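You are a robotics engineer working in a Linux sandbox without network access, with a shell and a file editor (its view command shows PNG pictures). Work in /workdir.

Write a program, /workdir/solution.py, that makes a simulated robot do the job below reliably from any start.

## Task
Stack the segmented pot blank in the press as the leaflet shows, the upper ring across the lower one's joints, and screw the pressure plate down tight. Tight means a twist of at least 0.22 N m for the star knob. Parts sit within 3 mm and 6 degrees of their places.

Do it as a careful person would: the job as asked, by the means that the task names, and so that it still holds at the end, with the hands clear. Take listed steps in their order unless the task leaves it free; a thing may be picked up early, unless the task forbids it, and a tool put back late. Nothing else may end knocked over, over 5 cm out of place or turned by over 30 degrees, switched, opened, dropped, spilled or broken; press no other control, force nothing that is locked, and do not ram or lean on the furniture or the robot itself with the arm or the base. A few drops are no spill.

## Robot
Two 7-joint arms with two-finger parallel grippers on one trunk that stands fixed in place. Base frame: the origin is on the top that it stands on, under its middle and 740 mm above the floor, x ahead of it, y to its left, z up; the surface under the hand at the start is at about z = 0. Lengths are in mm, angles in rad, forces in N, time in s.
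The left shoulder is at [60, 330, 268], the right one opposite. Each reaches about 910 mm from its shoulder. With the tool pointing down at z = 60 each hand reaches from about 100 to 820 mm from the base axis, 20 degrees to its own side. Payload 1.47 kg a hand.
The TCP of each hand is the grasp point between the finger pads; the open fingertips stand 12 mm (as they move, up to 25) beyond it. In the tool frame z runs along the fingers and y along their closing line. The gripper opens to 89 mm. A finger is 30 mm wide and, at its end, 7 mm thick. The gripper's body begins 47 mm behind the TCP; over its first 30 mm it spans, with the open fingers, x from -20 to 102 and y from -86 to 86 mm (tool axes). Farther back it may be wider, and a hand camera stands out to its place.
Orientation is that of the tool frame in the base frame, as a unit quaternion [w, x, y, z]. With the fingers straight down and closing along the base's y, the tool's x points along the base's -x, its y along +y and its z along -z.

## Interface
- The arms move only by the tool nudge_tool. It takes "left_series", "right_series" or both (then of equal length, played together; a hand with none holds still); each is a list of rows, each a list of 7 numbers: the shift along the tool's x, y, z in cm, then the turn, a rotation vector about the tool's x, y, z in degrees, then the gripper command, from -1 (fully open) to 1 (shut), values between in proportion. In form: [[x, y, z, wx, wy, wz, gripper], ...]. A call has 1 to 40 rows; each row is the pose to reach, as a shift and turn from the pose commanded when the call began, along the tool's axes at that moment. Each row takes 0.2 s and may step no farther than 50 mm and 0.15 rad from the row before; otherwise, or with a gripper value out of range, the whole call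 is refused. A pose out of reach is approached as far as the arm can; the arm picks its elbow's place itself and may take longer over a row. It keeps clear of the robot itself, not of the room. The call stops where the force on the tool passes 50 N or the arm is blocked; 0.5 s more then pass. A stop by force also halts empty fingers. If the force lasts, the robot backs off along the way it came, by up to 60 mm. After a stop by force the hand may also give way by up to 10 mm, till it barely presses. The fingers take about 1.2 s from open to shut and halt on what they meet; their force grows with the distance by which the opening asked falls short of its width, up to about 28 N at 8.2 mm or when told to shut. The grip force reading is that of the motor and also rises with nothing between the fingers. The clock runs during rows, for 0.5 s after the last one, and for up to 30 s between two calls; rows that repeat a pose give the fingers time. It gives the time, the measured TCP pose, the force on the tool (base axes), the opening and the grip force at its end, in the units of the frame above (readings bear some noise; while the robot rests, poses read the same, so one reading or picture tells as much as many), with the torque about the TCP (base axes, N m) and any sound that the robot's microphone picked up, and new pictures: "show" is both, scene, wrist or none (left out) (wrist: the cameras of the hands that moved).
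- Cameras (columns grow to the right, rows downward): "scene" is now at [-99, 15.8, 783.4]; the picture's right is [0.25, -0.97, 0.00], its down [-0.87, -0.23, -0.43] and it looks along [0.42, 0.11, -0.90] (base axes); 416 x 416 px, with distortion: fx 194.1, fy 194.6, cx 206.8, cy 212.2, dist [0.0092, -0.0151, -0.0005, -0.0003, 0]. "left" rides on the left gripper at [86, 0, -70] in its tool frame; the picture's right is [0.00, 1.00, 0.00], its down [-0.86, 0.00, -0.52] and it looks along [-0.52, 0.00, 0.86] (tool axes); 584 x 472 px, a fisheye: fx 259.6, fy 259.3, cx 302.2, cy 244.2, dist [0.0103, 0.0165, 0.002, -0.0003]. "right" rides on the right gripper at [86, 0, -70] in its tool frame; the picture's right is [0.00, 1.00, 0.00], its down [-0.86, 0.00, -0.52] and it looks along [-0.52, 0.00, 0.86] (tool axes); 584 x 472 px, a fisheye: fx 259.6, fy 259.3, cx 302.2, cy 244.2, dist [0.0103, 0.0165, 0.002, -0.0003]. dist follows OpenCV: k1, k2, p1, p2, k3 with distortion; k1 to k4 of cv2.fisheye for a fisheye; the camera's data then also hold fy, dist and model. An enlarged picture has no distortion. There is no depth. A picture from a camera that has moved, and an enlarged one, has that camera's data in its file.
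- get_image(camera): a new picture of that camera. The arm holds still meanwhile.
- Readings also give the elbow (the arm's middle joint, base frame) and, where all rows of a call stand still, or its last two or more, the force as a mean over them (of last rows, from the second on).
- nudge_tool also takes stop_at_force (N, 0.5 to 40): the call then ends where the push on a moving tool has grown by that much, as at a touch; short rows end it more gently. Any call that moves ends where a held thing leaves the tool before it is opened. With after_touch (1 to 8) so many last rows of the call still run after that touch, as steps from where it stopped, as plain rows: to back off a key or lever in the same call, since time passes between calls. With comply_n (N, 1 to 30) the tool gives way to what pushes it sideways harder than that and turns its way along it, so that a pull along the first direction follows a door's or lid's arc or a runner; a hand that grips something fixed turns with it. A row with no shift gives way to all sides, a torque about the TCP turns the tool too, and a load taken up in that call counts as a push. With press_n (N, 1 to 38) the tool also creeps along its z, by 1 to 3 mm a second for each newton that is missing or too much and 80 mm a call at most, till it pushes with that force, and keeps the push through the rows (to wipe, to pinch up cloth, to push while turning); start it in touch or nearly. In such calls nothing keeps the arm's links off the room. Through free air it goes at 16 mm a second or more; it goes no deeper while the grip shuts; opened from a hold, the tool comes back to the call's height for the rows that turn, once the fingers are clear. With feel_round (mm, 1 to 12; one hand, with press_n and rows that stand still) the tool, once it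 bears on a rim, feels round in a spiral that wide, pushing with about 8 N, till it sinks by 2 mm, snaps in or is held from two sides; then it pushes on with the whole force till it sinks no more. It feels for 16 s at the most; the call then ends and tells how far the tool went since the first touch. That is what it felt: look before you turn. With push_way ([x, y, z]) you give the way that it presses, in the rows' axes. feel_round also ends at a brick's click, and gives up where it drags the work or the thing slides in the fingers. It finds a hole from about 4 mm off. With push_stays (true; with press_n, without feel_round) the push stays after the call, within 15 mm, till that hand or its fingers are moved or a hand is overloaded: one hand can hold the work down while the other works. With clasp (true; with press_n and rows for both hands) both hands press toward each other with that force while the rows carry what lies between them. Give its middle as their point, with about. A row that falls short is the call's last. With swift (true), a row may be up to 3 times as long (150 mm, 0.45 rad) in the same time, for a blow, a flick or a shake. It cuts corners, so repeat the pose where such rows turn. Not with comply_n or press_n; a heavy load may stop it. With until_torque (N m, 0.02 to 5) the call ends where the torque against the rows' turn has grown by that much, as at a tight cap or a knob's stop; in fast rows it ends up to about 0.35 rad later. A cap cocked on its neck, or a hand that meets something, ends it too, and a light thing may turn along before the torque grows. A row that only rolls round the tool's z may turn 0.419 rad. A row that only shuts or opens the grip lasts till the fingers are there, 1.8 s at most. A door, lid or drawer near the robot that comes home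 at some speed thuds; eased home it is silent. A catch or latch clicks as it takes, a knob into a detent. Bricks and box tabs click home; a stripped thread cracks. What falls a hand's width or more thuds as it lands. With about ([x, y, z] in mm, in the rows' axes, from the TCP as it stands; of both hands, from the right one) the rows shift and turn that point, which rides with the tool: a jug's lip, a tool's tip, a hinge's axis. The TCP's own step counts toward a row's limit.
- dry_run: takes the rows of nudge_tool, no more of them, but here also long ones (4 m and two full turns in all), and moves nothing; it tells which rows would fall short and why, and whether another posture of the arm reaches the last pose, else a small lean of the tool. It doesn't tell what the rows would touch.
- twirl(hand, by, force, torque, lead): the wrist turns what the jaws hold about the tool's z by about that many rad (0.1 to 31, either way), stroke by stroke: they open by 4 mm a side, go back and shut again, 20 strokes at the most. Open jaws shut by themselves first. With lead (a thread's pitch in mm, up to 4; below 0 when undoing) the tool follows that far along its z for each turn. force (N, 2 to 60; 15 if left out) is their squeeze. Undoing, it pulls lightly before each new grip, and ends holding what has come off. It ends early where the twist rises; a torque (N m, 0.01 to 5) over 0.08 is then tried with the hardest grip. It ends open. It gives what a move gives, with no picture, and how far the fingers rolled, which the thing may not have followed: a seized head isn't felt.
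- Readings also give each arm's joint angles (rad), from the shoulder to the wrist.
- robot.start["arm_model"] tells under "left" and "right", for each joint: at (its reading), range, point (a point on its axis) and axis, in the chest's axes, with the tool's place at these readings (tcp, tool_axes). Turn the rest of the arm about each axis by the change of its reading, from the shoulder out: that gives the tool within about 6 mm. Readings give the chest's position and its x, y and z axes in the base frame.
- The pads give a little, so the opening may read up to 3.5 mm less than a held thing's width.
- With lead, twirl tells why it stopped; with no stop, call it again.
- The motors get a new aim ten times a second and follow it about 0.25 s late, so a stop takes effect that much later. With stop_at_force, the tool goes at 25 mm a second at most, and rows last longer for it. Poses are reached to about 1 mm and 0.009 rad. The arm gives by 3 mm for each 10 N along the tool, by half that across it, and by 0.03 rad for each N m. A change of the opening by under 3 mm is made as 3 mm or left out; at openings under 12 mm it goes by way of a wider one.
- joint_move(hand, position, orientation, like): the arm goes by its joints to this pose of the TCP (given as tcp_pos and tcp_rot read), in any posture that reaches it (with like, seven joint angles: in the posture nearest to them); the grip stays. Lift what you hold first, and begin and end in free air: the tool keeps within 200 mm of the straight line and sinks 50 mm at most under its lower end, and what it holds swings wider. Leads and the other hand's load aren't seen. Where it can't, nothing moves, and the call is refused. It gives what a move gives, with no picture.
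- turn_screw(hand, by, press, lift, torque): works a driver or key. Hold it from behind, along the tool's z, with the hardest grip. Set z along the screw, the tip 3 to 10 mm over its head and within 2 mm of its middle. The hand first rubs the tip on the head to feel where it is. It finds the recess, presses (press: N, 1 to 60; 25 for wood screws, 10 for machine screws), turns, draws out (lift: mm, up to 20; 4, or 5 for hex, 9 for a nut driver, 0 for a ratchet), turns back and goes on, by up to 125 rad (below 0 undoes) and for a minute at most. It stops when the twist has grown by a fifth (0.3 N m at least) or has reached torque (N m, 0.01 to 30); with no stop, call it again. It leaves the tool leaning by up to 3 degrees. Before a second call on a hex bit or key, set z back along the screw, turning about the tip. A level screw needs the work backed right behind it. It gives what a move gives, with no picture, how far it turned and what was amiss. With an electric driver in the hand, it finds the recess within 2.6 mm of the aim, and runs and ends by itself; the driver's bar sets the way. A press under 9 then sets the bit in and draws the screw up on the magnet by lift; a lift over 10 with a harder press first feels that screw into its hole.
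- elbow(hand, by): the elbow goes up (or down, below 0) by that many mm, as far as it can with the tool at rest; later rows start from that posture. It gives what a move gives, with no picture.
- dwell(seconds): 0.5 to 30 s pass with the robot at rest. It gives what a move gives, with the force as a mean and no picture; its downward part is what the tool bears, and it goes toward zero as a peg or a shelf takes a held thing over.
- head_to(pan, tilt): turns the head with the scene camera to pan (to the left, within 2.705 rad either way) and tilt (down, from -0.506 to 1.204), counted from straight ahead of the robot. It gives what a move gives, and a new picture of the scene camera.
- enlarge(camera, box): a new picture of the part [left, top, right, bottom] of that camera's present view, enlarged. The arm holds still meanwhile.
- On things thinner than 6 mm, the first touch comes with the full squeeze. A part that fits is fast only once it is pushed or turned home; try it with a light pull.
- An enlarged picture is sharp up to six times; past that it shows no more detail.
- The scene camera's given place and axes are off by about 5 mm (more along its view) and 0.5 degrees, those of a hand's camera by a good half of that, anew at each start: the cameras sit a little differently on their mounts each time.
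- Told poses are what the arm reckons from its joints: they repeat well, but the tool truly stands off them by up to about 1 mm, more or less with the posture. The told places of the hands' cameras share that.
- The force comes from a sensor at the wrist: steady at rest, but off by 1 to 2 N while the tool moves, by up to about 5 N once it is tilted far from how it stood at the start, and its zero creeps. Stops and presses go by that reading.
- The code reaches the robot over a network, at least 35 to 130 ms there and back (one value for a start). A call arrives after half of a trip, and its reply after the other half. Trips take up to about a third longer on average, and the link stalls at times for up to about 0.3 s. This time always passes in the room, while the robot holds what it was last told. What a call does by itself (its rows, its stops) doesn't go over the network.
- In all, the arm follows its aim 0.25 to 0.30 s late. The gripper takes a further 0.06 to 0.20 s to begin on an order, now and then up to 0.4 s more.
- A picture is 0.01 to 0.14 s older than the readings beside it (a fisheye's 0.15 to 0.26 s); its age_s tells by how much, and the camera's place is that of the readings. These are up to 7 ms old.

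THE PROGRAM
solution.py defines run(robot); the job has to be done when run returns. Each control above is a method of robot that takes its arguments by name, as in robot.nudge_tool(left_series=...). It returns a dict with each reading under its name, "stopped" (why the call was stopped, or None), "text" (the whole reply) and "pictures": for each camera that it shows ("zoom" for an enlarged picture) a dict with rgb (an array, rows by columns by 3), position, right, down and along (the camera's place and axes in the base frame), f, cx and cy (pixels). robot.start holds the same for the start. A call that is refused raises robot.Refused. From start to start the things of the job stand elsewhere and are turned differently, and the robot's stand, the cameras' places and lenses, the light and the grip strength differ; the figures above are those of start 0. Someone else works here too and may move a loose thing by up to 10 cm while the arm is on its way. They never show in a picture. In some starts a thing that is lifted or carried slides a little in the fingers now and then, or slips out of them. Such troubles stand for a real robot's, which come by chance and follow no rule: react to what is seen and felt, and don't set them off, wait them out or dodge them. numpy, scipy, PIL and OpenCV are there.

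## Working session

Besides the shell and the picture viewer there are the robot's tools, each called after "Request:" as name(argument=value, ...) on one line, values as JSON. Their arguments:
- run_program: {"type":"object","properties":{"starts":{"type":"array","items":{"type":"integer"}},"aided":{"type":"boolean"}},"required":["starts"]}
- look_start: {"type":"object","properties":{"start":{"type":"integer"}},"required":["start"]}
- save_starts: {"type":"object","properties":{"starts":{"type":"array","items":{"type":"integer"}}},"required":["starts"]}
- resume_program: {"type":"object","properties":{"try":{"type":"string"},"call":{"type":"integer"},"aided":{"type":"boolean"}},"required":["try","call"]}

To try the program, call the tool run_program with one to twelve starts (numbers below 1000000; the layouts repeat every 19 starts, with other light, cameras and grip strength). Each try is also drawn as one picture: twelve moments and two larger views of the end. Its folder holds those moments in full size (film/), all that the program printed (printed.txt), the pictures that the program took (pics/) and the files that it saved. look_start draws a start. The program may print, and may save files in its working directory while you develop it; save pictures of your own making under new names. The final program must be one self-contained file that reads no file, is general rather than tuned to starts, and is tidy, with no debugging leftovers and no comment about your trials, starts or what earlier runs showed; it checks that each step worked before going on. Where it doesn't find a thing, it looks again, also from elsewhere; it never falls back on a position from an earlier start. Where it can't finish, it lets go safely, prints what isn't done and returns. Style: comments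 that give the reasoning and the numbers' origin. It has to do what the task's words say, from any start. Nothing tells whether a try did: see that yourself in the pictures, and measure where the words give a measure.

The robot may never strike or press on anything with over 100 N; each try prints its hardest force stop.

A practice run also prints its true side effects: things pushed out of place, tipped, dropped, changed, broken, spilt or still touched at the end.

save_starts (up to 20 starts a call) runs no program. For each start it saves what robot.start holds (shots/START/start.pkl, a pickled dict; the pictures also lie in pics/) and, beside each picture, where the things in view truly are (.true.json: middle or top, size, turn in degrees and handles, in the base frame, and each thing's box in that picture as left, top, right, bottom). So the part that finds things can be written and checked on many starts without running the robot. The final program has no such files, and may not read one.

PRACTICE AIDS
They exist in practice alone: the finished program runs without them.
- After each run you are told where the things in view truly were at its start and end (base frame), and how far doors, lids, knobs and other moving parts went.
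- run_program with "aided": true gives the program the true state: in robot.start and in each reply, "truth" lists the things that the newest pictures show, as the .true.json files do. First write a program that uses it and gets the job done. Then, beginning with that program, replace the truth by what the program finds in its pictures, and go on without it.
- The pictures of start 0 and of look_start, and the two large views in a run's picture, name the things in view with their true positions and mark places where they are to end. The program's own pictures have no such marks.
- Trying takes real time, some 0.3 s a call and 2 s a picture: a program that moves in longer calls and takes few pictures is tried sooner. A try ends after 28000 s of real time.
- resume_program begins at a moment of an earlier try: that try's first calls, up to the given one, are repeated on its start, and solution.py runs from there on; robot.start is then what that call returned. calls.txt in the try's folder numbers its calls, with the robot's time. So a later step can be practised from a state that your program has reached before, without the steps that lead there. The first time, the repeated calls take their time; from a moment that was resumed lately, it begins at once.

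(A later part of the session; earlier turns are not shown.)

```bash
cd /workdir; ls; wc -l src/*.py; cat dev/build.sh; ls runs | tail -20
```

```text
dev
pics
runs
shots
solution.py
src
start0
  172 src/10_geometry.py
  109 src/15_shapes.py
  416 src/20_vision.py
  133 src/30_arm.py
  253 src/40_motion.py
  179 src/50_plan.py
  186 src/60_bench.py
  445 src/70_job.py
 1893 total
#!/bin/bash
# build.sh [extra files appended]
cd /workdir
python - "$@" <<'PY'
import sys,glob
parts=[open(f).read().strip('\n') for f in sorted(glob.glob('src/[0-9]*.py'))]
text='\n\n\n'.join(parts)+'\n'
open('dev/sol.py','w').write(text)
text+=''.join('\n\n'+open(f).read() for f in sys.argv[1:])
compile(text,'solution.py','exec')
open('solution.py','w').write(text)
PY
019_start32
019_start33
019_start34
019_start35
020_start0
020_start1
020_start12
020_start13
020_start15
020_start3
020_start5
020_start7
020_start8
020_start9
021_start0
021_start13
021_start3
021_start5
021_start8
021_start9
```

```bash
cd /workdir; cat src/10_geometry.py src/15_shapes.py
```

```text
"""Stacks the segmented pot blank in the press and screws the pressure plate down.

Lengths are in mm, angles in rad, forces in N, all in the base frame unless said otherwise.
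"""
from contextlib import suppress
from functools import cached_property
from itertools import product, zip_longest

import cv2
import numpy as np
from scipy.ndimage import gaussian_filter, map_coordinates
from scipy.spatial.transform import Rotation

# ------------------------------------------------------------------------------------------------
# The kit, as measured in close pictures from several sides
# ------------------------------------------------------------------------------------------------
SEG_LENGTH, SEG_WIDTH, SEG_HEIGHT = 71.0, 24.0, 22.0
RING_RADIUS = 50.0                      # from the rod to a segment's middle, and to a label's
LABEL_SIZE = (14.0, 36.0)
BOARD_HALF, BOARD_TOP = 95.0, 18.0
FENCE_HEIGHT = 4.0                      # the sloped walls of the channel that takes the lower ring
ROD_RADIUS, ROD_TOP, ROD_PITCH = 5.0, 108.0, 1.5
PLATE_RADIUS, PLATE_THICK, HUB_RADIUS, HUB_TOP, PLATE_BORE = 66.0, 12.0, 20.0, 32.0, 5.4
KNOB_HEIGHT, KNOB_WIDTH = 24.0, 44.0
LEAFLET_HALF, LEAFLET_DEPTH, LEAFLET_TOP, LEAFLET_LEAN = 210.0, 193.0, 265.0, 0.47

# The leaflet: pairs go in this order on their labels, then in the same order on top, where each
# wood lies 30 degrees anticlockwise (from above) of its lower self, across a joint.
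WOODS = ("walnut", "maple", "padauk")
UPPER_TURN = np.radians(30)

HANDS = ("left", "right")
UP = np.array([0.0, 0.0, 1.0])


class Trouble(Exception):
    """A step went wrong; it may be tried again."""


class Slipped(Trouble):
    def __init__(self, pick):
        super().__init__(f"the {pick.part.name} slipped out of the fingers")
        self.pick = pick


class Unreachable(Trouble):
    """An arm could not get to a pose; another grip or the other arm may do."""


# ------------------------------------------------------------------------------------------------
# Geometry
# ------------------------------------------------------------------------------------------------
def turn(vector):
    return Rotation.from_rotvec(vector).as_matrix()


def turn_z(angle):
    return turn([0.0, 0.0, angle])


def turn_between(a, b):
    """The rotation vector that takes the axes a to the axes b, given along a."""
    return Rotation.from_matrix(a.T @ b).as_rotvec()


def wrap(angle, period=2 * np.pi):
    return (angle + period / 2) % period - period / 2


def heading(angle):
    return np.array([np.cos(angle), np.sin(angle), 0.0])


def azimuth(vector):
    return np.arctan2(vector[1], vector[0])


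def norm(vectors):
    return np.linalg.norm(vectors, axis=-1)


def unit(vectors):
    return vectors / (norm(vectors)[..., None] + 1e-12)


def pose(place=(0.0, 0.0, 0.0), axes=np.eye(3)):
    matrix = np.eye(4)
    matrix[:3, :3], matrix[:3, 3] = axes, place
    return matrix


def poses(moves):
    """Many poses, from rows of a shift and a rotation vector."""
    matrices = np.tile(np.eye(4), (len(moves), 1, 1))
    matrices[:, :3, :3], matrices[:, :3, 3] = turn(moves[:, 3:]), moves[:, :3]
    return matrices


def level_pose(x, y, z, yaw):
    return pose((x, y, z), turn_z(yaw))


def shifted(matrix, by):
    return pose(by) @ matrix


def inverse(matrix):
    return np.linalg.inv(matrix)


def turned_about(point, vector, matrix):
    return pose(point, turn(vector)) @ shifted(matrix, -point)


def apply(matrix, points):
    return np.asarray(points, float) @ matrix[:3, :3].T + matrix[:3, 3]


def apply_each(matrices, points):
    return points @ np.swapaxes(matrices[:, :3, :3], 1, 2) + matrices[:, None, :3, 3]


def tool_axes(camera_side, lean=0.0):
    """Fingers down, the camera towards that azimuth, the body leaning to the camera's side."""
    return turn_z(camera_side) @ np.diag([1.0, -1.0, -1.0]) @ turn([0.0, -lean, 0.0])


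def rectangle(x0, x1, y0, y1):
    return np.array([[x0, y0], [x1, y0], [x1, y1], [x0, y1]], float)


def circle(radius, corners=36):
    angles = np.arange(corners) * 2 * np.pi / corners
    return np.c_[radius * np.cos(angles), radius * np.sin(angles)]


def at_height(outline, z):
    return np.c_[outline, np.full(len(outline), z)]


class Prism:
    """A convex, anticlockwise outline drawn out from one height to another, set at a pose."""

    def __init__(self, outline, bottom, top, frame=np.eye(4)):
        self.outline, self.bottom, self.top, self.frame = outline, bottom, top, frame
        sides = np.roll(outline, -1, axis=0) - outline
        normals = unit(np.c_[sides[:, 1], -sides[:, 0]])
        self.normals = np.vstack([at_height(normals, 0.0), UP, -UP])
        self.offsets = np.r_[(normals * outline).sum(1), top, -bottom]

    def moved(self, frame):
        return Prism(self.outline, self.bottom, self.top, frame @ self.frame)

    def corners(self):
        return apply(self.frame, np.vstack([at_height(self.outline, z) for z in (self.bottom, self.top)]))

    def distance(self, points):
        """Distance from the nearest face's plane: exact over a face, too small past an edge."""
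        return (apply(inverse(self.frame), points) @ self.normals.T - self.offsets).max(-1)

    def hides(self, eye, points, shrink):
        """Whether the lines of sight from the eye to the points pass through the shrunk prism."""
        back = inverse(self.frame)
        eye, points = apply(back, eye), apply(back, points)
        rates = (points - eye) @ self.normals.T
        rates[np.abs(rates) < 1e-9] = 1e-9
        crossings = (self.offsets - shrink - self.normals @ eye) / rates
        enter = np.where(rates < 0, crossings, 0.0).max(1)
        leave = np.where(rates > 0, crossings, 1.0).min(1)
        return np.maximum(enter, 0.0) < np.minimum(leave, 1.0)


# ------------------------------------------------------------------------------------------------
# The shapes of the things
# ------------------------------------------------------------------------------------------------
BEVEL = 0.8     # the wood's edges are eased: its outline shows this far from the top and the bottom


def straight_edges(outline, z, spacing):
    """Rows of a point and a direction along the outline's sides, sparing the corners."""
    corners = at_height(outline, z)
    rows = []
    for a, b in zip(corners, np.roll(corners, -1, axis=0)):
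        length = norm(b - a)
        steps = np.linspace(2.5, length - 2.5, int(length / spacing) + 1)
        rows.append(np.c_[a + steps[:, None] * unit(b - a), np.tile(unit(b - a), (len(steps), 1))])
    return np.vstack(rows)


def round_edges(outline, z):
    return np.c_[at_height(outline, z), at_height(unit(np.roll(outline, -1, 0) - np.roll(outline, 1, 0)), 0.0)]


def six_lobes(radius, swing, corners):
    return circle(1.0, corners) * (radius + swing * np.cos(np.arange(corners) * 12 * np.pi / corners))[:, None]


class Shape:
    """A thing in its own frame: its bulk, its clear edges, and the turn after which it repeats."""

    def __init__(self, solids, edges, period, rests=(np.eye(4),)):
        self.solids, self.edges, self.period, self.rests = solids, np.vstack(edges), period, rests
        self.middle = UP * solids[-1].top / 2

    def at(self, frame):
        return [solid.moved(frame) for solid in self.solids]


# A segment lies along its x with the long side towards -y. One that fell may rest on a side.
SHORT_HALF = SEG_LENGTH / 2 - SEG_WIDTH * np.tan(np.pi / 6)
TRAPEZOID = np.array([[-SEG_LENGTH / 2, -SEG_WIDTH / 2], [SEG_LENGTH / 2, -SEG_WIDTH / 2],
                      [SHORT_HALF, SEG_WIDTH / 2], [-SHORT_HALF, SEG_WIDTH / 2]])
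SEGMENT = Shape(
    [Prism(TRAPEZOID, 0, SEG_HEIGHT)],
    [straight_edges(TRAPEZOID, z, 2.5) for z in (BEVEL, SEG_HEIGHT - BEVEL)], 2 * np.pi,
    [np.eye(4)] + [pose((0, side * SEG_HEIGHT / 2, SEG_WIDTH / 2), turn([side * np.pi / 2, 0, 0])) for side in (1, -1)])

PLATE = Shape(
    [Prism(circle(PLATE_RADIUS), 0, PLATE_THICK), Prism(circle(HUB_RADIUS, 24), PLATE_THICK, HUB_TOP)],
    [round_edges(circle(PLATE_RADIUS, 72), z) for z in (BEVEL, PLATE_THICK - BEVEL)]
    + [round_edges(circle(HUB_RADIUS, 36), HUB_TOP - BEVEL), round_edges(circle(PLATE_BORE, 18), HUB_TOP)], 0.01)

# The knob's top has a chamfer of 2 mm; its dark bore is its clearest mark.
KNOB = Shape(
    [Prism(circle(23, 6), 0, KNOB_HEIGHT - 2), Prism(circle(21, 6), KNOB_HEIGHT - 2, KNOB_HEIGHT)],
    [round_edges(six_lobes(21.9, 1.15, 48), KNOB_HEIGHT - 2), round_edges(six_lobes(5.8, 0.3, 24), KNOB_HEIGHT)],
    np.pi / 3)

# The press's frame lies on the bench under the rod, with x towards a walnut label.
BOARD_OUTLINE = rectangle(-BOARD_HALF, BOARD_HALF, -BOARD_HALF, BOARD_HALF)
LABEL_EDGES = straight_edges(rectangle(-0.5, 0.5, -0.5, 0.5) * LABEL_SIZE + [RING_RADIUS, 0], BOARD_TOP, 6)
PRESS = Shape(
    [Prism(BOARD_OUTLINE, 0, BOARD_TOP), Prism(circle(ROD_RADIUS, 12), BOARD_TOP, ROD_TOP)],
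    [straight_edges(BOARD_OUTLINE * (1 - 0.4 / BOARD_HALF), BOARD_TOP - 1.2, 6),
     round_edges(circle(ROD_RADIUS - 1, 16), ROD_TOP)]
    + [LABEL_EDGES @ np.kron(np.eye(2), turn_z(i * np.pi / 3).T) for i in range(6)], np.pi / 2)

# The leaflet is a tent of card; its frame lies at the middle of the front foot, with x to the back.
SIDEWAYS = pose(axes=np.array([[0, 0, 1], [1, 0, 0], [0, 1, 0]]))       # draws an outline in y and z out along x
LEAFLET = Prism(np.array([[-LEAFLET_DEPTH, 0], [0, 0], [-LEAFLET_TOP * np.tan(LEAFLET_LEAN), LEAFLET_TOP],
                          [-LEAFLET_DEPTH, LEAFLET_TOP]]), -LEAFLET_HALF, LEAFLET_HALF,
                pose(axes=turn_z(np.pi / 2)) @ SIDEWAYS)


def shape_of(name):
    return {"plate": PLATE, "knob": KNOB}.get(name, SEGMENT)


class Part:
    """A loose part: its name (a wood, plate or knob), where it was last seen, and how well."""

    def __init__(self, name, frame, doubt=0.0, stray=False):
        self.name, self.frame, self.doubt, self.shape = name, frame, doubt, shape_of(name)
        self.stray = stray          # whether it fell and came to lie on or against something
        self.failed = set()         # the ways to take it that came to nothing where it now lies

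    @property
    def middle(self):
        return apply(self.frame, self.shape.middle)

    @property
    def flat(self):
        return self.shape is not SEGMENT or self.frame[2, 2] > abs(self.frame[2, 1])

    @property
    def up(self):
        """The way that its uppermost face looks."""
        axis = self.frame[:3, 2 if self.flat else 1]
        return axis * np.sign(axis[2])

    def levelled(self):
        righting = unit(np.cross(self.up, UP)) * np.arccos(min(self.up[2], 1.0))
        return Part(self.name, turned_about(self.middle, righting, self.frame))

    def solids(self):
        return self.shape.at(self.frame)

    def overlaps(self, other):
        """Whether the two would lie in each other, so that they are one thing seen twice."""
        reach = max(PLATE_RADIUS if part.shape is PLATE else SEG_WIDTH for part in (self, other))
        return norm(self.middle - other.middle) < reach - 2
```

```bash
cd /workdir; cat src/20_vision.py
```

```text
# ------------------------------------------------------------------------------------------------
# Seeing
# ------------------------------------------------------------------------------------------------
# A colour is told by three logs of ratios to the green bench's, which takes out the camera's cast
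# and the light: red over green, blue over green, and green alone. Shade moves the last one most,
# so it counts less.
COLOURS = {"walnut": (0.41, -0.04, -0.2), "maple": (0.32, -0.16, 0.7), "padauk": (0.87, -0.06, -0.25),
           "plate": (0.38, -0.26, 0.4), "knob": (0.19, 0.1, -0.4)}
BENCH_COLOUR, PAPER_COLOUR = (0.0, 0.0, 0.0), (0.2, 0.05, 0.7)
COLOUR_WEIGHTS = np.array([1.0, 1.0, 0.3])
LEVEL_SPREADS = (5, 5, 1e-3, 1e-5, 1e-5, 0.1)       # for fit_edges: a thing that lies flat at a known height
SEARCH_STEPS = np.array([1.2, 1.2, 1.2, 0.035, 0.035, 0.035])
FIELD_OF_VIEW = 1.0         # the fisheye's picture fades out this far off its axis


def project(lens, frame, points):
    """Pixels of points for a camera at this frame, by the lens data that come with a picture."""
    local = (np.asarray(points, float) - frame[:3, 3]) @ frame[:3, :3]
    flat = local[..., :2]
    if lens.get("model") == "fisheye":
        off_axis = norm(flat) + 1e-9
        angle = np.arctan2(off_axis, local[..., 2])
        flat = flat * (angle * np.polyval([*lens["dist"][::-1], 1], angle ** 2) / off_axis)[..., None]
    else:
        flat = flat / np.maximum(local[..., 2:], 1.0)
    return flat * [lens["f"], lens.get("fy", lens["f"])] + [lens["cx"], lens["cy"]]


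def hand_solids(tcp, opening):
    """What of the hand stands in its camera's view, with 1.5 mm to spare."""
    tip = tip_length(opening) + 1.5
    inner = opening / 2 - 1.5
    finger = Prism(np.array([[inner, -60], [inner + 35, -60], [inner + 10, tip], [inner, tip]]), -16.5, 16.5, SIDEWAYS)
    body = Prism(rectangle(-20, 36, -70, 70), -130, -45)
    return [solid.moved(tcp) for solid in (finger, finger.moved(level_pose(0, 0, 0, np.pi)), body)]


class View:
    """A picture from a hand's camera, with where that camera truly was."""

    def __init__(self, picture, mount, hand):
        axes = Rotation.from_matrix(np.c_[picture["right"], picture["down"], picture["along"]]).as_matrix()
        self.lens, self.told, self.mount, self.hand = picture, pose(picture["position"], axes), mount, hand
        self.smooth = cv2.GaussianBlur(picture["rgb"].astype(np.float32), (0, 0), 1.0)
        self.roots = np.sqrt(self.smooth)       # has about the same grain in the dark as in the light

    @property
    def frame(self):
        return self.told @ self.mount

    @property
    def eye(self):
        return self.frame[:3, 3]

    def pixels(self, points):
        return project(self.lens, self.frame, points)

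    def sample(self, image, points):
        pixels = self.pixels(points).astype(np.float32)
        flat = pixels.reshape(len(pixels), -1, 2)
        values = cv2.remap(image, flat[..., 0], flat[..., 1], cv2.INTER_LINEAR, borderMode=cv2.BORDER_REPLICATE)
        return values.reshape(pixels.shape[:-1] + image.shape[2:])

    def point_at(self, pixel, z):
        """Where the line of sight through a fisheye's pixel meets that height."""
        lens = self.lens
        flat = (pixel - [lens["cx"], lens["cy"]]) / [lens["f"], lens["fy"]]
        angle = norm(flat)
        for _ in range(4):
            angle = norm(flat) / np.polyval([*lens["dist"][::-1], 1], min(angle, 1.5) ** 2)
        ray = self.frame[:3, :3] @ np.r_[unit(flat) * np.sin(angle), np.cos(angle)]
        return self.eye + ray * (z - self.eye[2]) / min(ray[2], -1e-3)

    def shows(self, points, solids=()):
        pixels, size = self.pixels(points), self.smooth.shape[1::-1]
        shown = ((pixels > 3) & (pixels < np.subtract(size, 4))).all(1)
        shown &= unit(points - self.eye) @ self.frame[:3, 2] > np.cos(FIELD_OF_VIEW)
        for solid in [*self.hand, *solids]:
            shown &= ~solid.hides(self.eye, points, BEVEL + 0.1)
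        return shown

    @cached_property
    def colours(self):
        """The picture as ratios to the bench, which is the least red of all that is lit."""
        red, green, blue = np.moveaxis(np.log(self.smooth + 4), 2, 0)
        logs = np.dstack([red - green, blue - green, green])
        lit = logs[green > np.log(30)]
        return logs - np.median(lit[lit[:, 0] < np.percentile(lit[:, 0], 6) + 0.1], axis=0)

    def cover(self, solids, margin):
        """A mask of the pixels that the solids take up, widened by that many pixels."""
        mask = np.zeros(self.smooth.shape[:2], np.uint8)
        for solid in solids:
            corners = solid.corners()
            between = np.linspace(corners, np.roll(corners, 1, axis=0), 8).reshape(-1, 3)   # lines bend in a fisheye
            if (unit(between - self.eye) @ self.frame[:3, 2]).min() > -0.3:
                hull = cv2.convexHull(np.round(self.pixels(between)).astype(np.int32))
                cv2.fillConvexPoly(mask, hull, 1)
                cv2.polylines(mask, [hull], True, 1, 2 * margin + 1)
        return mask > 0

    def edges_in_sight(self, shape, frame, solids):
        return shape.edges[self.shows(apply(frame, shape.edges[:, :3]), [*shape.at(frame), *solids])]

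    def contrasts(self, edges, frames):
        """For each of many frames of a shape, the step in colour across each of these edges."""
        points = apply_each(frames, edges[:, :3])
        sights, directions = points - self.eye, edges[:, 3:] @ np.swapaxes(frames[:, :3, :3], 1, 2)
        half = unit(np.cross(sights, directions)) * norm(sights)[..., None] / self.lens["f"]
        return norm(self.sample(self.roots, points + half) - self.sample(self.roots, points - half))

    def edge_planes(self, points, directions, reach):
        """Looks for an edge within reach across each point; gives its plane of sight and contrast."""
        across = unit(np.cross(points - self.eye, directions))
        pixel = norm(points - self.eye) / self.lens["f"]            # in mm, at each point
        reach = np.maximum(reach, 2 * pixel)
        steps = np.linspace(-1, 1, 2 * int(np.clip((reach / pixel).max() * 1.5, 4, 30)) + 1)
        offsets = reach[:, None] * steps
        line = points[:, None] + offsets[..., None] * across[:, None]
        half = (across * pixel[:, None])[:, None]
        jumps = sum(self.sample(self.roots, place + half) - self.sample(self.roots, place - half)
                    for place in (line + 0.8 * i * directions[:, None] for i in (-1, 0, 1))) / 3
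        jumps = norm(jumps)
        best = np.clip((jumps * np.exp(-0.5 * steps ** 2)).argmax(1), 1, len(steps) - 2)
        rows = np.arange(len(points))
        before, peak, after = (jumps[rows, best + i] for i in (-1, 0, 1))
        between = np.clip(0.5 * (before - after) / np.minimum(before - 2 * peak + after, -1e-6), -1, 1)
        found = points + (offsets[rows, best] + between * reach * (steps[1] - steps[0]))[:, None] * across
        return unit(np.cross(found - self.eye, directions)), np.where(peak >= np.maximum(before, after), peak, 0.0)


def fit_edges(views, shape, guess, spreads, reaches, solids=(), mount_spreads=(1e-6,) * 6):
    """Moves a shape until its edges lie on those in the pictures.

    The spreads tell how far the guess may be off, along and about its own axes; with those of the
    mount, the camera's seat on the hand is fitted too. The edges are looked for within each of the
    reaches in turn. Gives the frame, and the share of the edges in sight that were found in place.
    """
    frame, moved, share = guess, np.zeros(12), 0.0
    stiffness = np.diag(1 / np.r_[spreads, mount_spreads] ** 2)
    for reach in reaches:
        sights, in_sight = [], 0
        for view in views:
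            edges = view.edges_in_sight(shape, frame, solids)
            in_sight += len(edges)
            if len(edges):
                normals, contrast = view.edge_planes(apply(frame, edges[:, :3]), edges[:, 3:] @ frame[:3, :3].T, reach)
                clear = contrast > 0.2          # a few times the grain
                sights.append((view, edges[clear, :3], normals[clear] @ view.frame[:3, :3]))
        if sum(len(points) for _, points, _ in sights) < 12:
            return frame, 0.0
        for _ in range(5):
            errors, rates = [], []
            for view, points, normals in sights:
                to_camera = inverse(view.frame) @ frame
                seen, own_normals = apply(to_camera, points), normals @ to_camera[:3, :3]
                errors.append((seen * normals).sum(1))
                rates.append(np.c_[own_normals, np.cross(points, own_normals), -normals, np.cross(normals, seen)])
            errors, rates = np.concatenate(errors), np.vstack(rates)
            # Wrong edges count less and less; neighbouring points err alike, hence the 1 mm each.
            weighed = rates.T / (1 + (errors / (0.3 * reach)) ** 2)
            step = -np.linalg.solve(weighed @ rates + stiffness, weighed @ errors + stiffness @ moved)
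            moved += step
            frame = frame @ pose(step[:3], turn(step[3:6]))
            for view in views:
                view.mount = view.mount @ pose(step[6:9], turn(step[9:]))
        share = (np.abs(errors) < 0.8).sum() / in_sight
    return frame, share


def edge_scorer(views, shape, guess, solids):
    """A function that rates frames near the guess by the contrast along their edges; None if too few show."""
    sights = [(view, view.edges_in_sight(shape, guess, solids)) for view in views]
    sights = [(view, edges) for view, edges in sights if len(edges)]
    if sum(len(edges) for _, edges in sights) < 12:
        return None
    return lambda frames: np.sqrt(np.hstack([view.contrasts(edges, frames) for view, edges in sights])).mean(1)


def locate(views, shape, guess, spreads, solids=()):
    """Finds a shape within three spreads of a guess; gives its frame and how clearly it shows.

    Among other wood an edge is easily taken for its neighbour, so whole frames are compared, 1.2 mm
    apart at a segment's end. The clarity is how many times more contrast the best one's edges have
    than the usual one's: about 1.2 by chance, 2 for a thing among other wood, 3 on the bench.
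    """
    counts = (3 * np.array(spreads) / SEARCH_STEPS).astype(int)
    moves = np.array(list(product(*(range(-count, count + 1) for count in counts)))) * SEARCH_STEPS
    frames, by_edges = guess @ poses(moves), edge_scorer(views, shape, guess, solids)
    if by_edges is None:
        return guess, 0.0
    scores = by_edges(frames)
    scores /= np.median(scores)
    best = np.argmax(scores - 0.03 * ((moves / spreads) ** 2).sum(1))
    return fit_edges(views, shape, frames[best], np.minimum(spreads, SEARCH_STEPS), (2, 1.5), solids)[0], scores[best]


def blobs(mask):
    """The outlines, in pixels, of the mask's patches that are about convex."""
    mask = cv2.morphologyEx(mask.astype(np.uint8), cv2.MORPH_OPEN, np.ones((3, 3), np.uint8))
    for contour in cv2.findContours(mask, cv2.RETR_EXTERNAL, cv2.CHAIN_APPROX_SIMPLE)[0]:
        if cv2.contourArea(contour) > max(40, 0.7 * cv2.contourArea(cv2.convexHull(contour))):
            yield contour[:, 0].astype(float)


def match_outline(view, outline, shape, floor=0.0):
    """The frame at which a shape best makes that outline, and the misfit in mm.

    Two convex outlines are compared by how far they reach in each direction. A shift and an even
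    swelling, which blur makes, are taken out of the difference; the rest is the misfit.
    """
    ways = circle(1.0, 24)
    basis = np.c_[ways, np.ones(len(ways))]
    spans = (outline @ ways.T).max(0) + 0.5
    centre = np.linalg.lstsq(basis, spans, rcond=None)[0][:2]
    half_height = shape.solids[0].top / 2
    middle = view.point_at(centre, floor + half_height)
    pixel = norm(middle - view.eye) / view.lens["f"]
    corners = np.vstack([solid.corners() for solid in shape.solids if solid.top < ROD_TOP])
    frames = np.array([level_pose(*middle[:2], floor, yaw) @ rest
                       for rest in shape.rests for yaw in np.arange(0, shape.period, np.radians(3))])
    differences = spans - (view.pixels(apply_each(frames, corners)) @ ways.T).max(1)
    fits = differences @ np.linalg.pinv(basis).T
    fits[:, 2] = np.clip(fits[:, 2], -0.5, 1.5)
    misfits = np.sqrt(((differences - fits @ basis.T) ** 2).mean(1)) * pixel
    misfits *= np.where(frames[:, 2, 2] > 0.9, 1.0, 1.3)        # lying flat is much the likeliest
    best = misfits.argmin()
    return shifted(frames[best], view.point_at(centre + fits[best, :2], middle[2]) - middle), misfits[best]


def is_wood(colours):
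    red, blue, _ = np.moveaxis(colours, -1, 0)
    return (red > 0.2) & (blue < 0.4 * red - 0.08)      # warm: white and grey things have more blue


def is_bench(colours):
    return np.abs(colours[..., 0]) < 0.1


def colour_name(colour, names):
    return min(names, key=lambda name: norm((colour - COLOURS[name]) * COLOUR_WEIGHTS))


def top_colour(view, part, solids=()):
    """The colour where the middle of a part's upper face should be; None if that is out of sight."""
    x, y = np.meshgrid(np.linspace(-16, 16, 9), (-5, 0, 5))
    points = part.middle + np.outer(x, part.frame[:3, 0]) + np.outer(y, np.cross(UP, part.frame[:3, 0]))
    points += part.shape.middle
    points = points[view.shows(points, solids)]
    return np.median(view.sample(view.colours, points), axis=0) if len(points) > 8 else None


def find_parts(view, hidden):
    """The loose parts that a whole fisheye picture shows on the bench, outside the hidden solids."""
    red, blue, green = np.moveaxis(view.colours, 2, 0)
    free = ~view.cover(hidden, 1)
    wood, bright = is_wood(view.colours), green > 0.2
    grey = red + blue + 0.25 * np.clip(-green, 0, 0.6) > 0.2
    # Parts that touch make one patch, so each colour is tried by itself as well. Glare bleaches
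    # maple and lightens the knob, so wider masks follow the narrow ones.
    tries = [(wood, PLATE), (wood & bright, PLATE), (wood, SEGMENT), (wood & (red > 0.6), SEGMENT),
             (wood & (red < 0.6) & ~bright, SEGMENT), (wood & bright, SEGMENT), (red > 0.15, SEGMENT),
             (grey & ~wood & (green < -0.05), KNOB), (grey & ~wood & (green < 0.4), KNOB)]
    parts = []
    for mask, shape in tries:
        for outline in blobs(mask & free):
            frame, misfit = match_outline(view, outline, shape)
            pixel = norm(frame[:3, 3] - view.eye) / view.lens["f"]
            corners = shape.solids[0].moved(frame).corners()
            coarse = pixel > 3 or unit(view.eye - frame[:3, 3])[2] < 0.35       # far off, or seen at under 20 degrees
            if coarse or misfit > 1.3 + 0.7 * pixel or view.shows(corners).mean() < 0.75:
                continue
            name = "plate" if shape is PLATE else "knob"
            if shape is SEGMENT:
                colour = top_colour(view, Part(WOODS[0], frame))
                name = None if colour is None or colour[1] > 0.05 else colour_name(colour, WOODS)     # not white
            part = Part(name, frame, misfit + pixel)
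            if name and not any(part.overlaps(other) for other in parts):
                parts.append(part)
    return parts


def colour_votes(views, name, alike, solids, points):
    """How far the pictures agree that each point lies in a part of this name, from -2 to 1.

    What the known parts of that name account for, or the solids hide, counts neither way. Shade is
    deep between things, so brightness counts little.
    """
    others = [colour for other, colour in COLOURS.items() if other != name] + [BENCH_COLOUR, PAPER_COLOUR]
    votes = []
    for view in views:
        own, *misfits = (norm((view.colours - colour) * [1, 1, 0.1]) for colour in (COLOURS[name], *others))
        lead = np.clip((np.min(misfits, axis=0) - own) / 0.05, -1, 1).astype(np.float32)
        votes.append(view.sample(np.where(view.cover(alike, 2), np.minimum(lead, 0), lead), points))
    votes = np.array(votes)
    near = gaussian_filter(votes.max(0), 3) > -0.97         # elsewhere the costly tests would change nothing
    votes[:, near] *= [view.shows(points[near], solids) for view in views]
    votes[:, near] -= np.min([solid.distance(points[near]) for solid in solids], axis=0) < -1
    return votes.mean(0)


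def anneal(rate, frames, shape, steps, random):
    """Scatters copies of the frames by each step in turn, and keeps those that rate best, the best first."""
    for step in steps:
        moves = poses(random.normal(size=(1000, 6)) * step * SEARCH_STEPS * [1, 1, 1, 2, 1, 1])
        frames = frames[random.integers(len(frames), size=1000)] @ pose(shape.middle) @ moves @ pose(-shape.middle)
        frames = frames[np.argsort(-rate(frames))[:25]]
    return frames


def find_stray(views, name, alike, solids, centre):
    """A part that lies anyhow within 180 mm of the centre, from pictures of several sides; or None.

    Its bulk has to fill the room where the pictures agree on its colour, and its edges to lie on
    edges. The two ratings add up to about 2 for a part, and to 1.6 at most for shadows and labels.
    """
    shape, random, cell = shape_of(name), np.random.default_rng(0), 3.0
    grid = np.r_[centre[:2] - 180, 0] + cell * np.moveaxis(np.mgrid[:121, :121, :38], 0, -1)
    votes = colour_votes(views, name, alike, solids, grid)
    seeds = grid.reshape(-1, 3)[np.argsort(-gaussian_filter(votes, 2.5, mode="constant", cval=-1).ravel())[:600]]
    bulk = shape.middle + np.vstack([share * (shape.edges[::step, :3] - shape.middle)
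                                     for share, step in ((0.92, 2), (0.5, 6))])

    def by_colour(frames):
        cells = (apply_each(frames, bulk) - grid[0, 0, 0]) / cell
        return map_coordinates(votes, np.moveaxis(cells, 2, 0), order=1, cval=-2).mean(1)

    def by_all(frames):
        # Pictures from above tell height least well, but things come to rest low.
        return by_colour(frames) + by_edges(frames) - 0.01 * (frames[:, 2, 3] + frames[:, 2, :3] @ shape.middle)

    found = []
    for _ in range(10):
        frames = poses(np.c_[random.choice(seeds, 1000), random.normal(size=(1000, 3)) * 2]) @ pose(-shape.middle)
        frames = anneal(by_colour, frames, shape, (1, 4, 3, 2.5, 2), random)
        for steps in ((2.5, 2, 1.5), (1.2, 0.8, 0.5, 0.3)):
            by_edges = edge_scorer(views, shape, frames[0], solids) or (lambda frames: np.zeros(len(frames)))
            frames = anneal(by_all, frames, shape, steps, random)
        colour, edges, total = (rate(frames[:1])[0] for rate in (by_colour, by_edges, by_all))
        debug("    stray?", colour, edges, total, frames[0])
        if colour > 0 and colour + edges > 1.7:
            found.append((total, Part(name, frames[0], stray=True)))
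    if not found:
        return None
    part = max(found, key=lambda entry: entry[0])[1]
    if part.frame[2, 2] < 0:            # the upper face counts as its top
        part.frame = turned_about(part.middle, np.pi * part.frame[:3, 1], part.frame)
    return part


def find_pattern(views, region, z, is_thing, regions, yaws):
    """Where on a level plane a thing meets the bench as a pattern says, and how well (up to 1).

    The pattern is a function of x and y in the thing's frame that gives the region that has to
    show the thing and the region that has to show the bench.
    """
    cell = 3.0
    xs, ys = np.arange(*region[:2], cell), np.arange(*region[2:], cell)
    points = np.dstack([*np.meshgrid(xs, ys), np.full((len(ys), len(xs)), z)])
    votes = np.zeros(points.shape[:2])
    for view in views:
        colours = view.sample(view.colours, points)
        near = unit(view.eye - points)[..., 2] > 0.5        # flat sights are coarse and often blocked
        votes += (1.0 * is_thing(colours) - is_bench(colours)) * near * view.shows(
            points.reshape(-1, 3)).reshape(votes.shape)
    x, y = np.meshgrid(np.arange(-45, 46) * cell, np.arange(-85, 86) * cell)
    found = []
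    for yaw in np.radians(yaws):
        thing, bench = regions(x * np.cos(yaw) + y * np.sin(yaw), y * np.cos(yaw) - x * np.sin(yaw))
        kernel = (1.0 * thing - bench) / (thing.sum() + bench.sum())
        scores = cv2.filter2D(np.clip(votes, -1, 1), -1, kernel, borderType=cv2.BORDER_CONSTANT)
        found.append((level_pose(*points.reshape(-1, 3)[scores.argmax(), :2], 0, yaw), scores.max()))
    return max(found, key=lambda entry: entry[1])


def find_press(views):
    """The press's frame: the board by its outline, then its quarter turn by the labels' colours."""
    def rim(x, y):
        out = np.maximum(np.abs(x), np.abs(y)) - BOARD_HALF
        return (out < 0) & (out > -15), (out > 0) & (out < 15)

    frame, score = find_pattern(views, (50, 700, -750, 750), BOARD_TOP, is_wood, rim, np.arange(-45, 45, 3))
    if score < 0.4:
        return None
    corners = PRESS.solids[0].moved(frame).corners()
    view = max(views, key=lambda view: view.shows(corners).mean() - norm(view.eye - frame[:3, 3]) / 1000)
    frame = fit_edges([view], PRESS, frame, LEVEL_SPREADS, (8, 5))[0]
    spots = np.array([[apply(level_pose(0, 0, BOARD_TOP, i * np.pi / 3), (RING_RADIUS + x, y, 0))
                       for x in (-4, 4) for y in (-12, -4, 4, 12)] for i in range(6)])
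    turns = [frame @ level_pose(0, 0, 0, quarter * np.pi / 2) for quarter in range(4)]
    misfits = [norm((np.median(view.sample(view.colours, apply(turned, spots)), axis=1)
                     - [COLOURS[wood] for wood in WOODS * 2]) * COLOUR_WEIGHTS).mean() for turned in turns]
    return turns[np.argmin(misfits)] if min(misfits) < 0.25 else None


def find_leaflet(views, press):
    """The leaflet's frame, by the line behind the press where the green bench turns into paper."""
    def is_paper(colours):
        return (colours > (0.1, -0.04, 0.0)).all(-1)

    def foot(x, y):
        margin = (x > 0) & (x < 8)          # the blank strip under the drawings
        beside = np.abs(y) - LEAFLET_HALF
        return margin & (beside < 0), (x < 0) & (x > -8) & (beside < 0) | margin & (beside > 0) & (beside < 40)

    x, y = press[:2, 3]
    frame, score = find_pattern(views, (x + 90, x + 340, y - 450, y + 450), 0, is_paper, foot, np.arange(-10, 11))
    return frame if score > 0.5 else None


def find_wall(views, leaflet):
    """The x up to which there is no wall: as far back as the leaflet stands or the bench shows."""
    x, y = np.meshgrid(np.arange(0, 300, 3.0) + LEAFLET_DEPTH, np.arange(-600, 600, 10.0))
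    points = leaflet[:3, 3] + np.c_[x.ravel(), y.ravel(), np.zeros(x.size)]
    bench = np.any([is_bench(view.sample(view.colours, points)) & view.shows(points) for view in views], axis=0)
    return leaflet[0, 3] + x[0, np.argmin(bench.reshape(x.shape).sum(0) > 15)]      # 15 points are 150 mm
```

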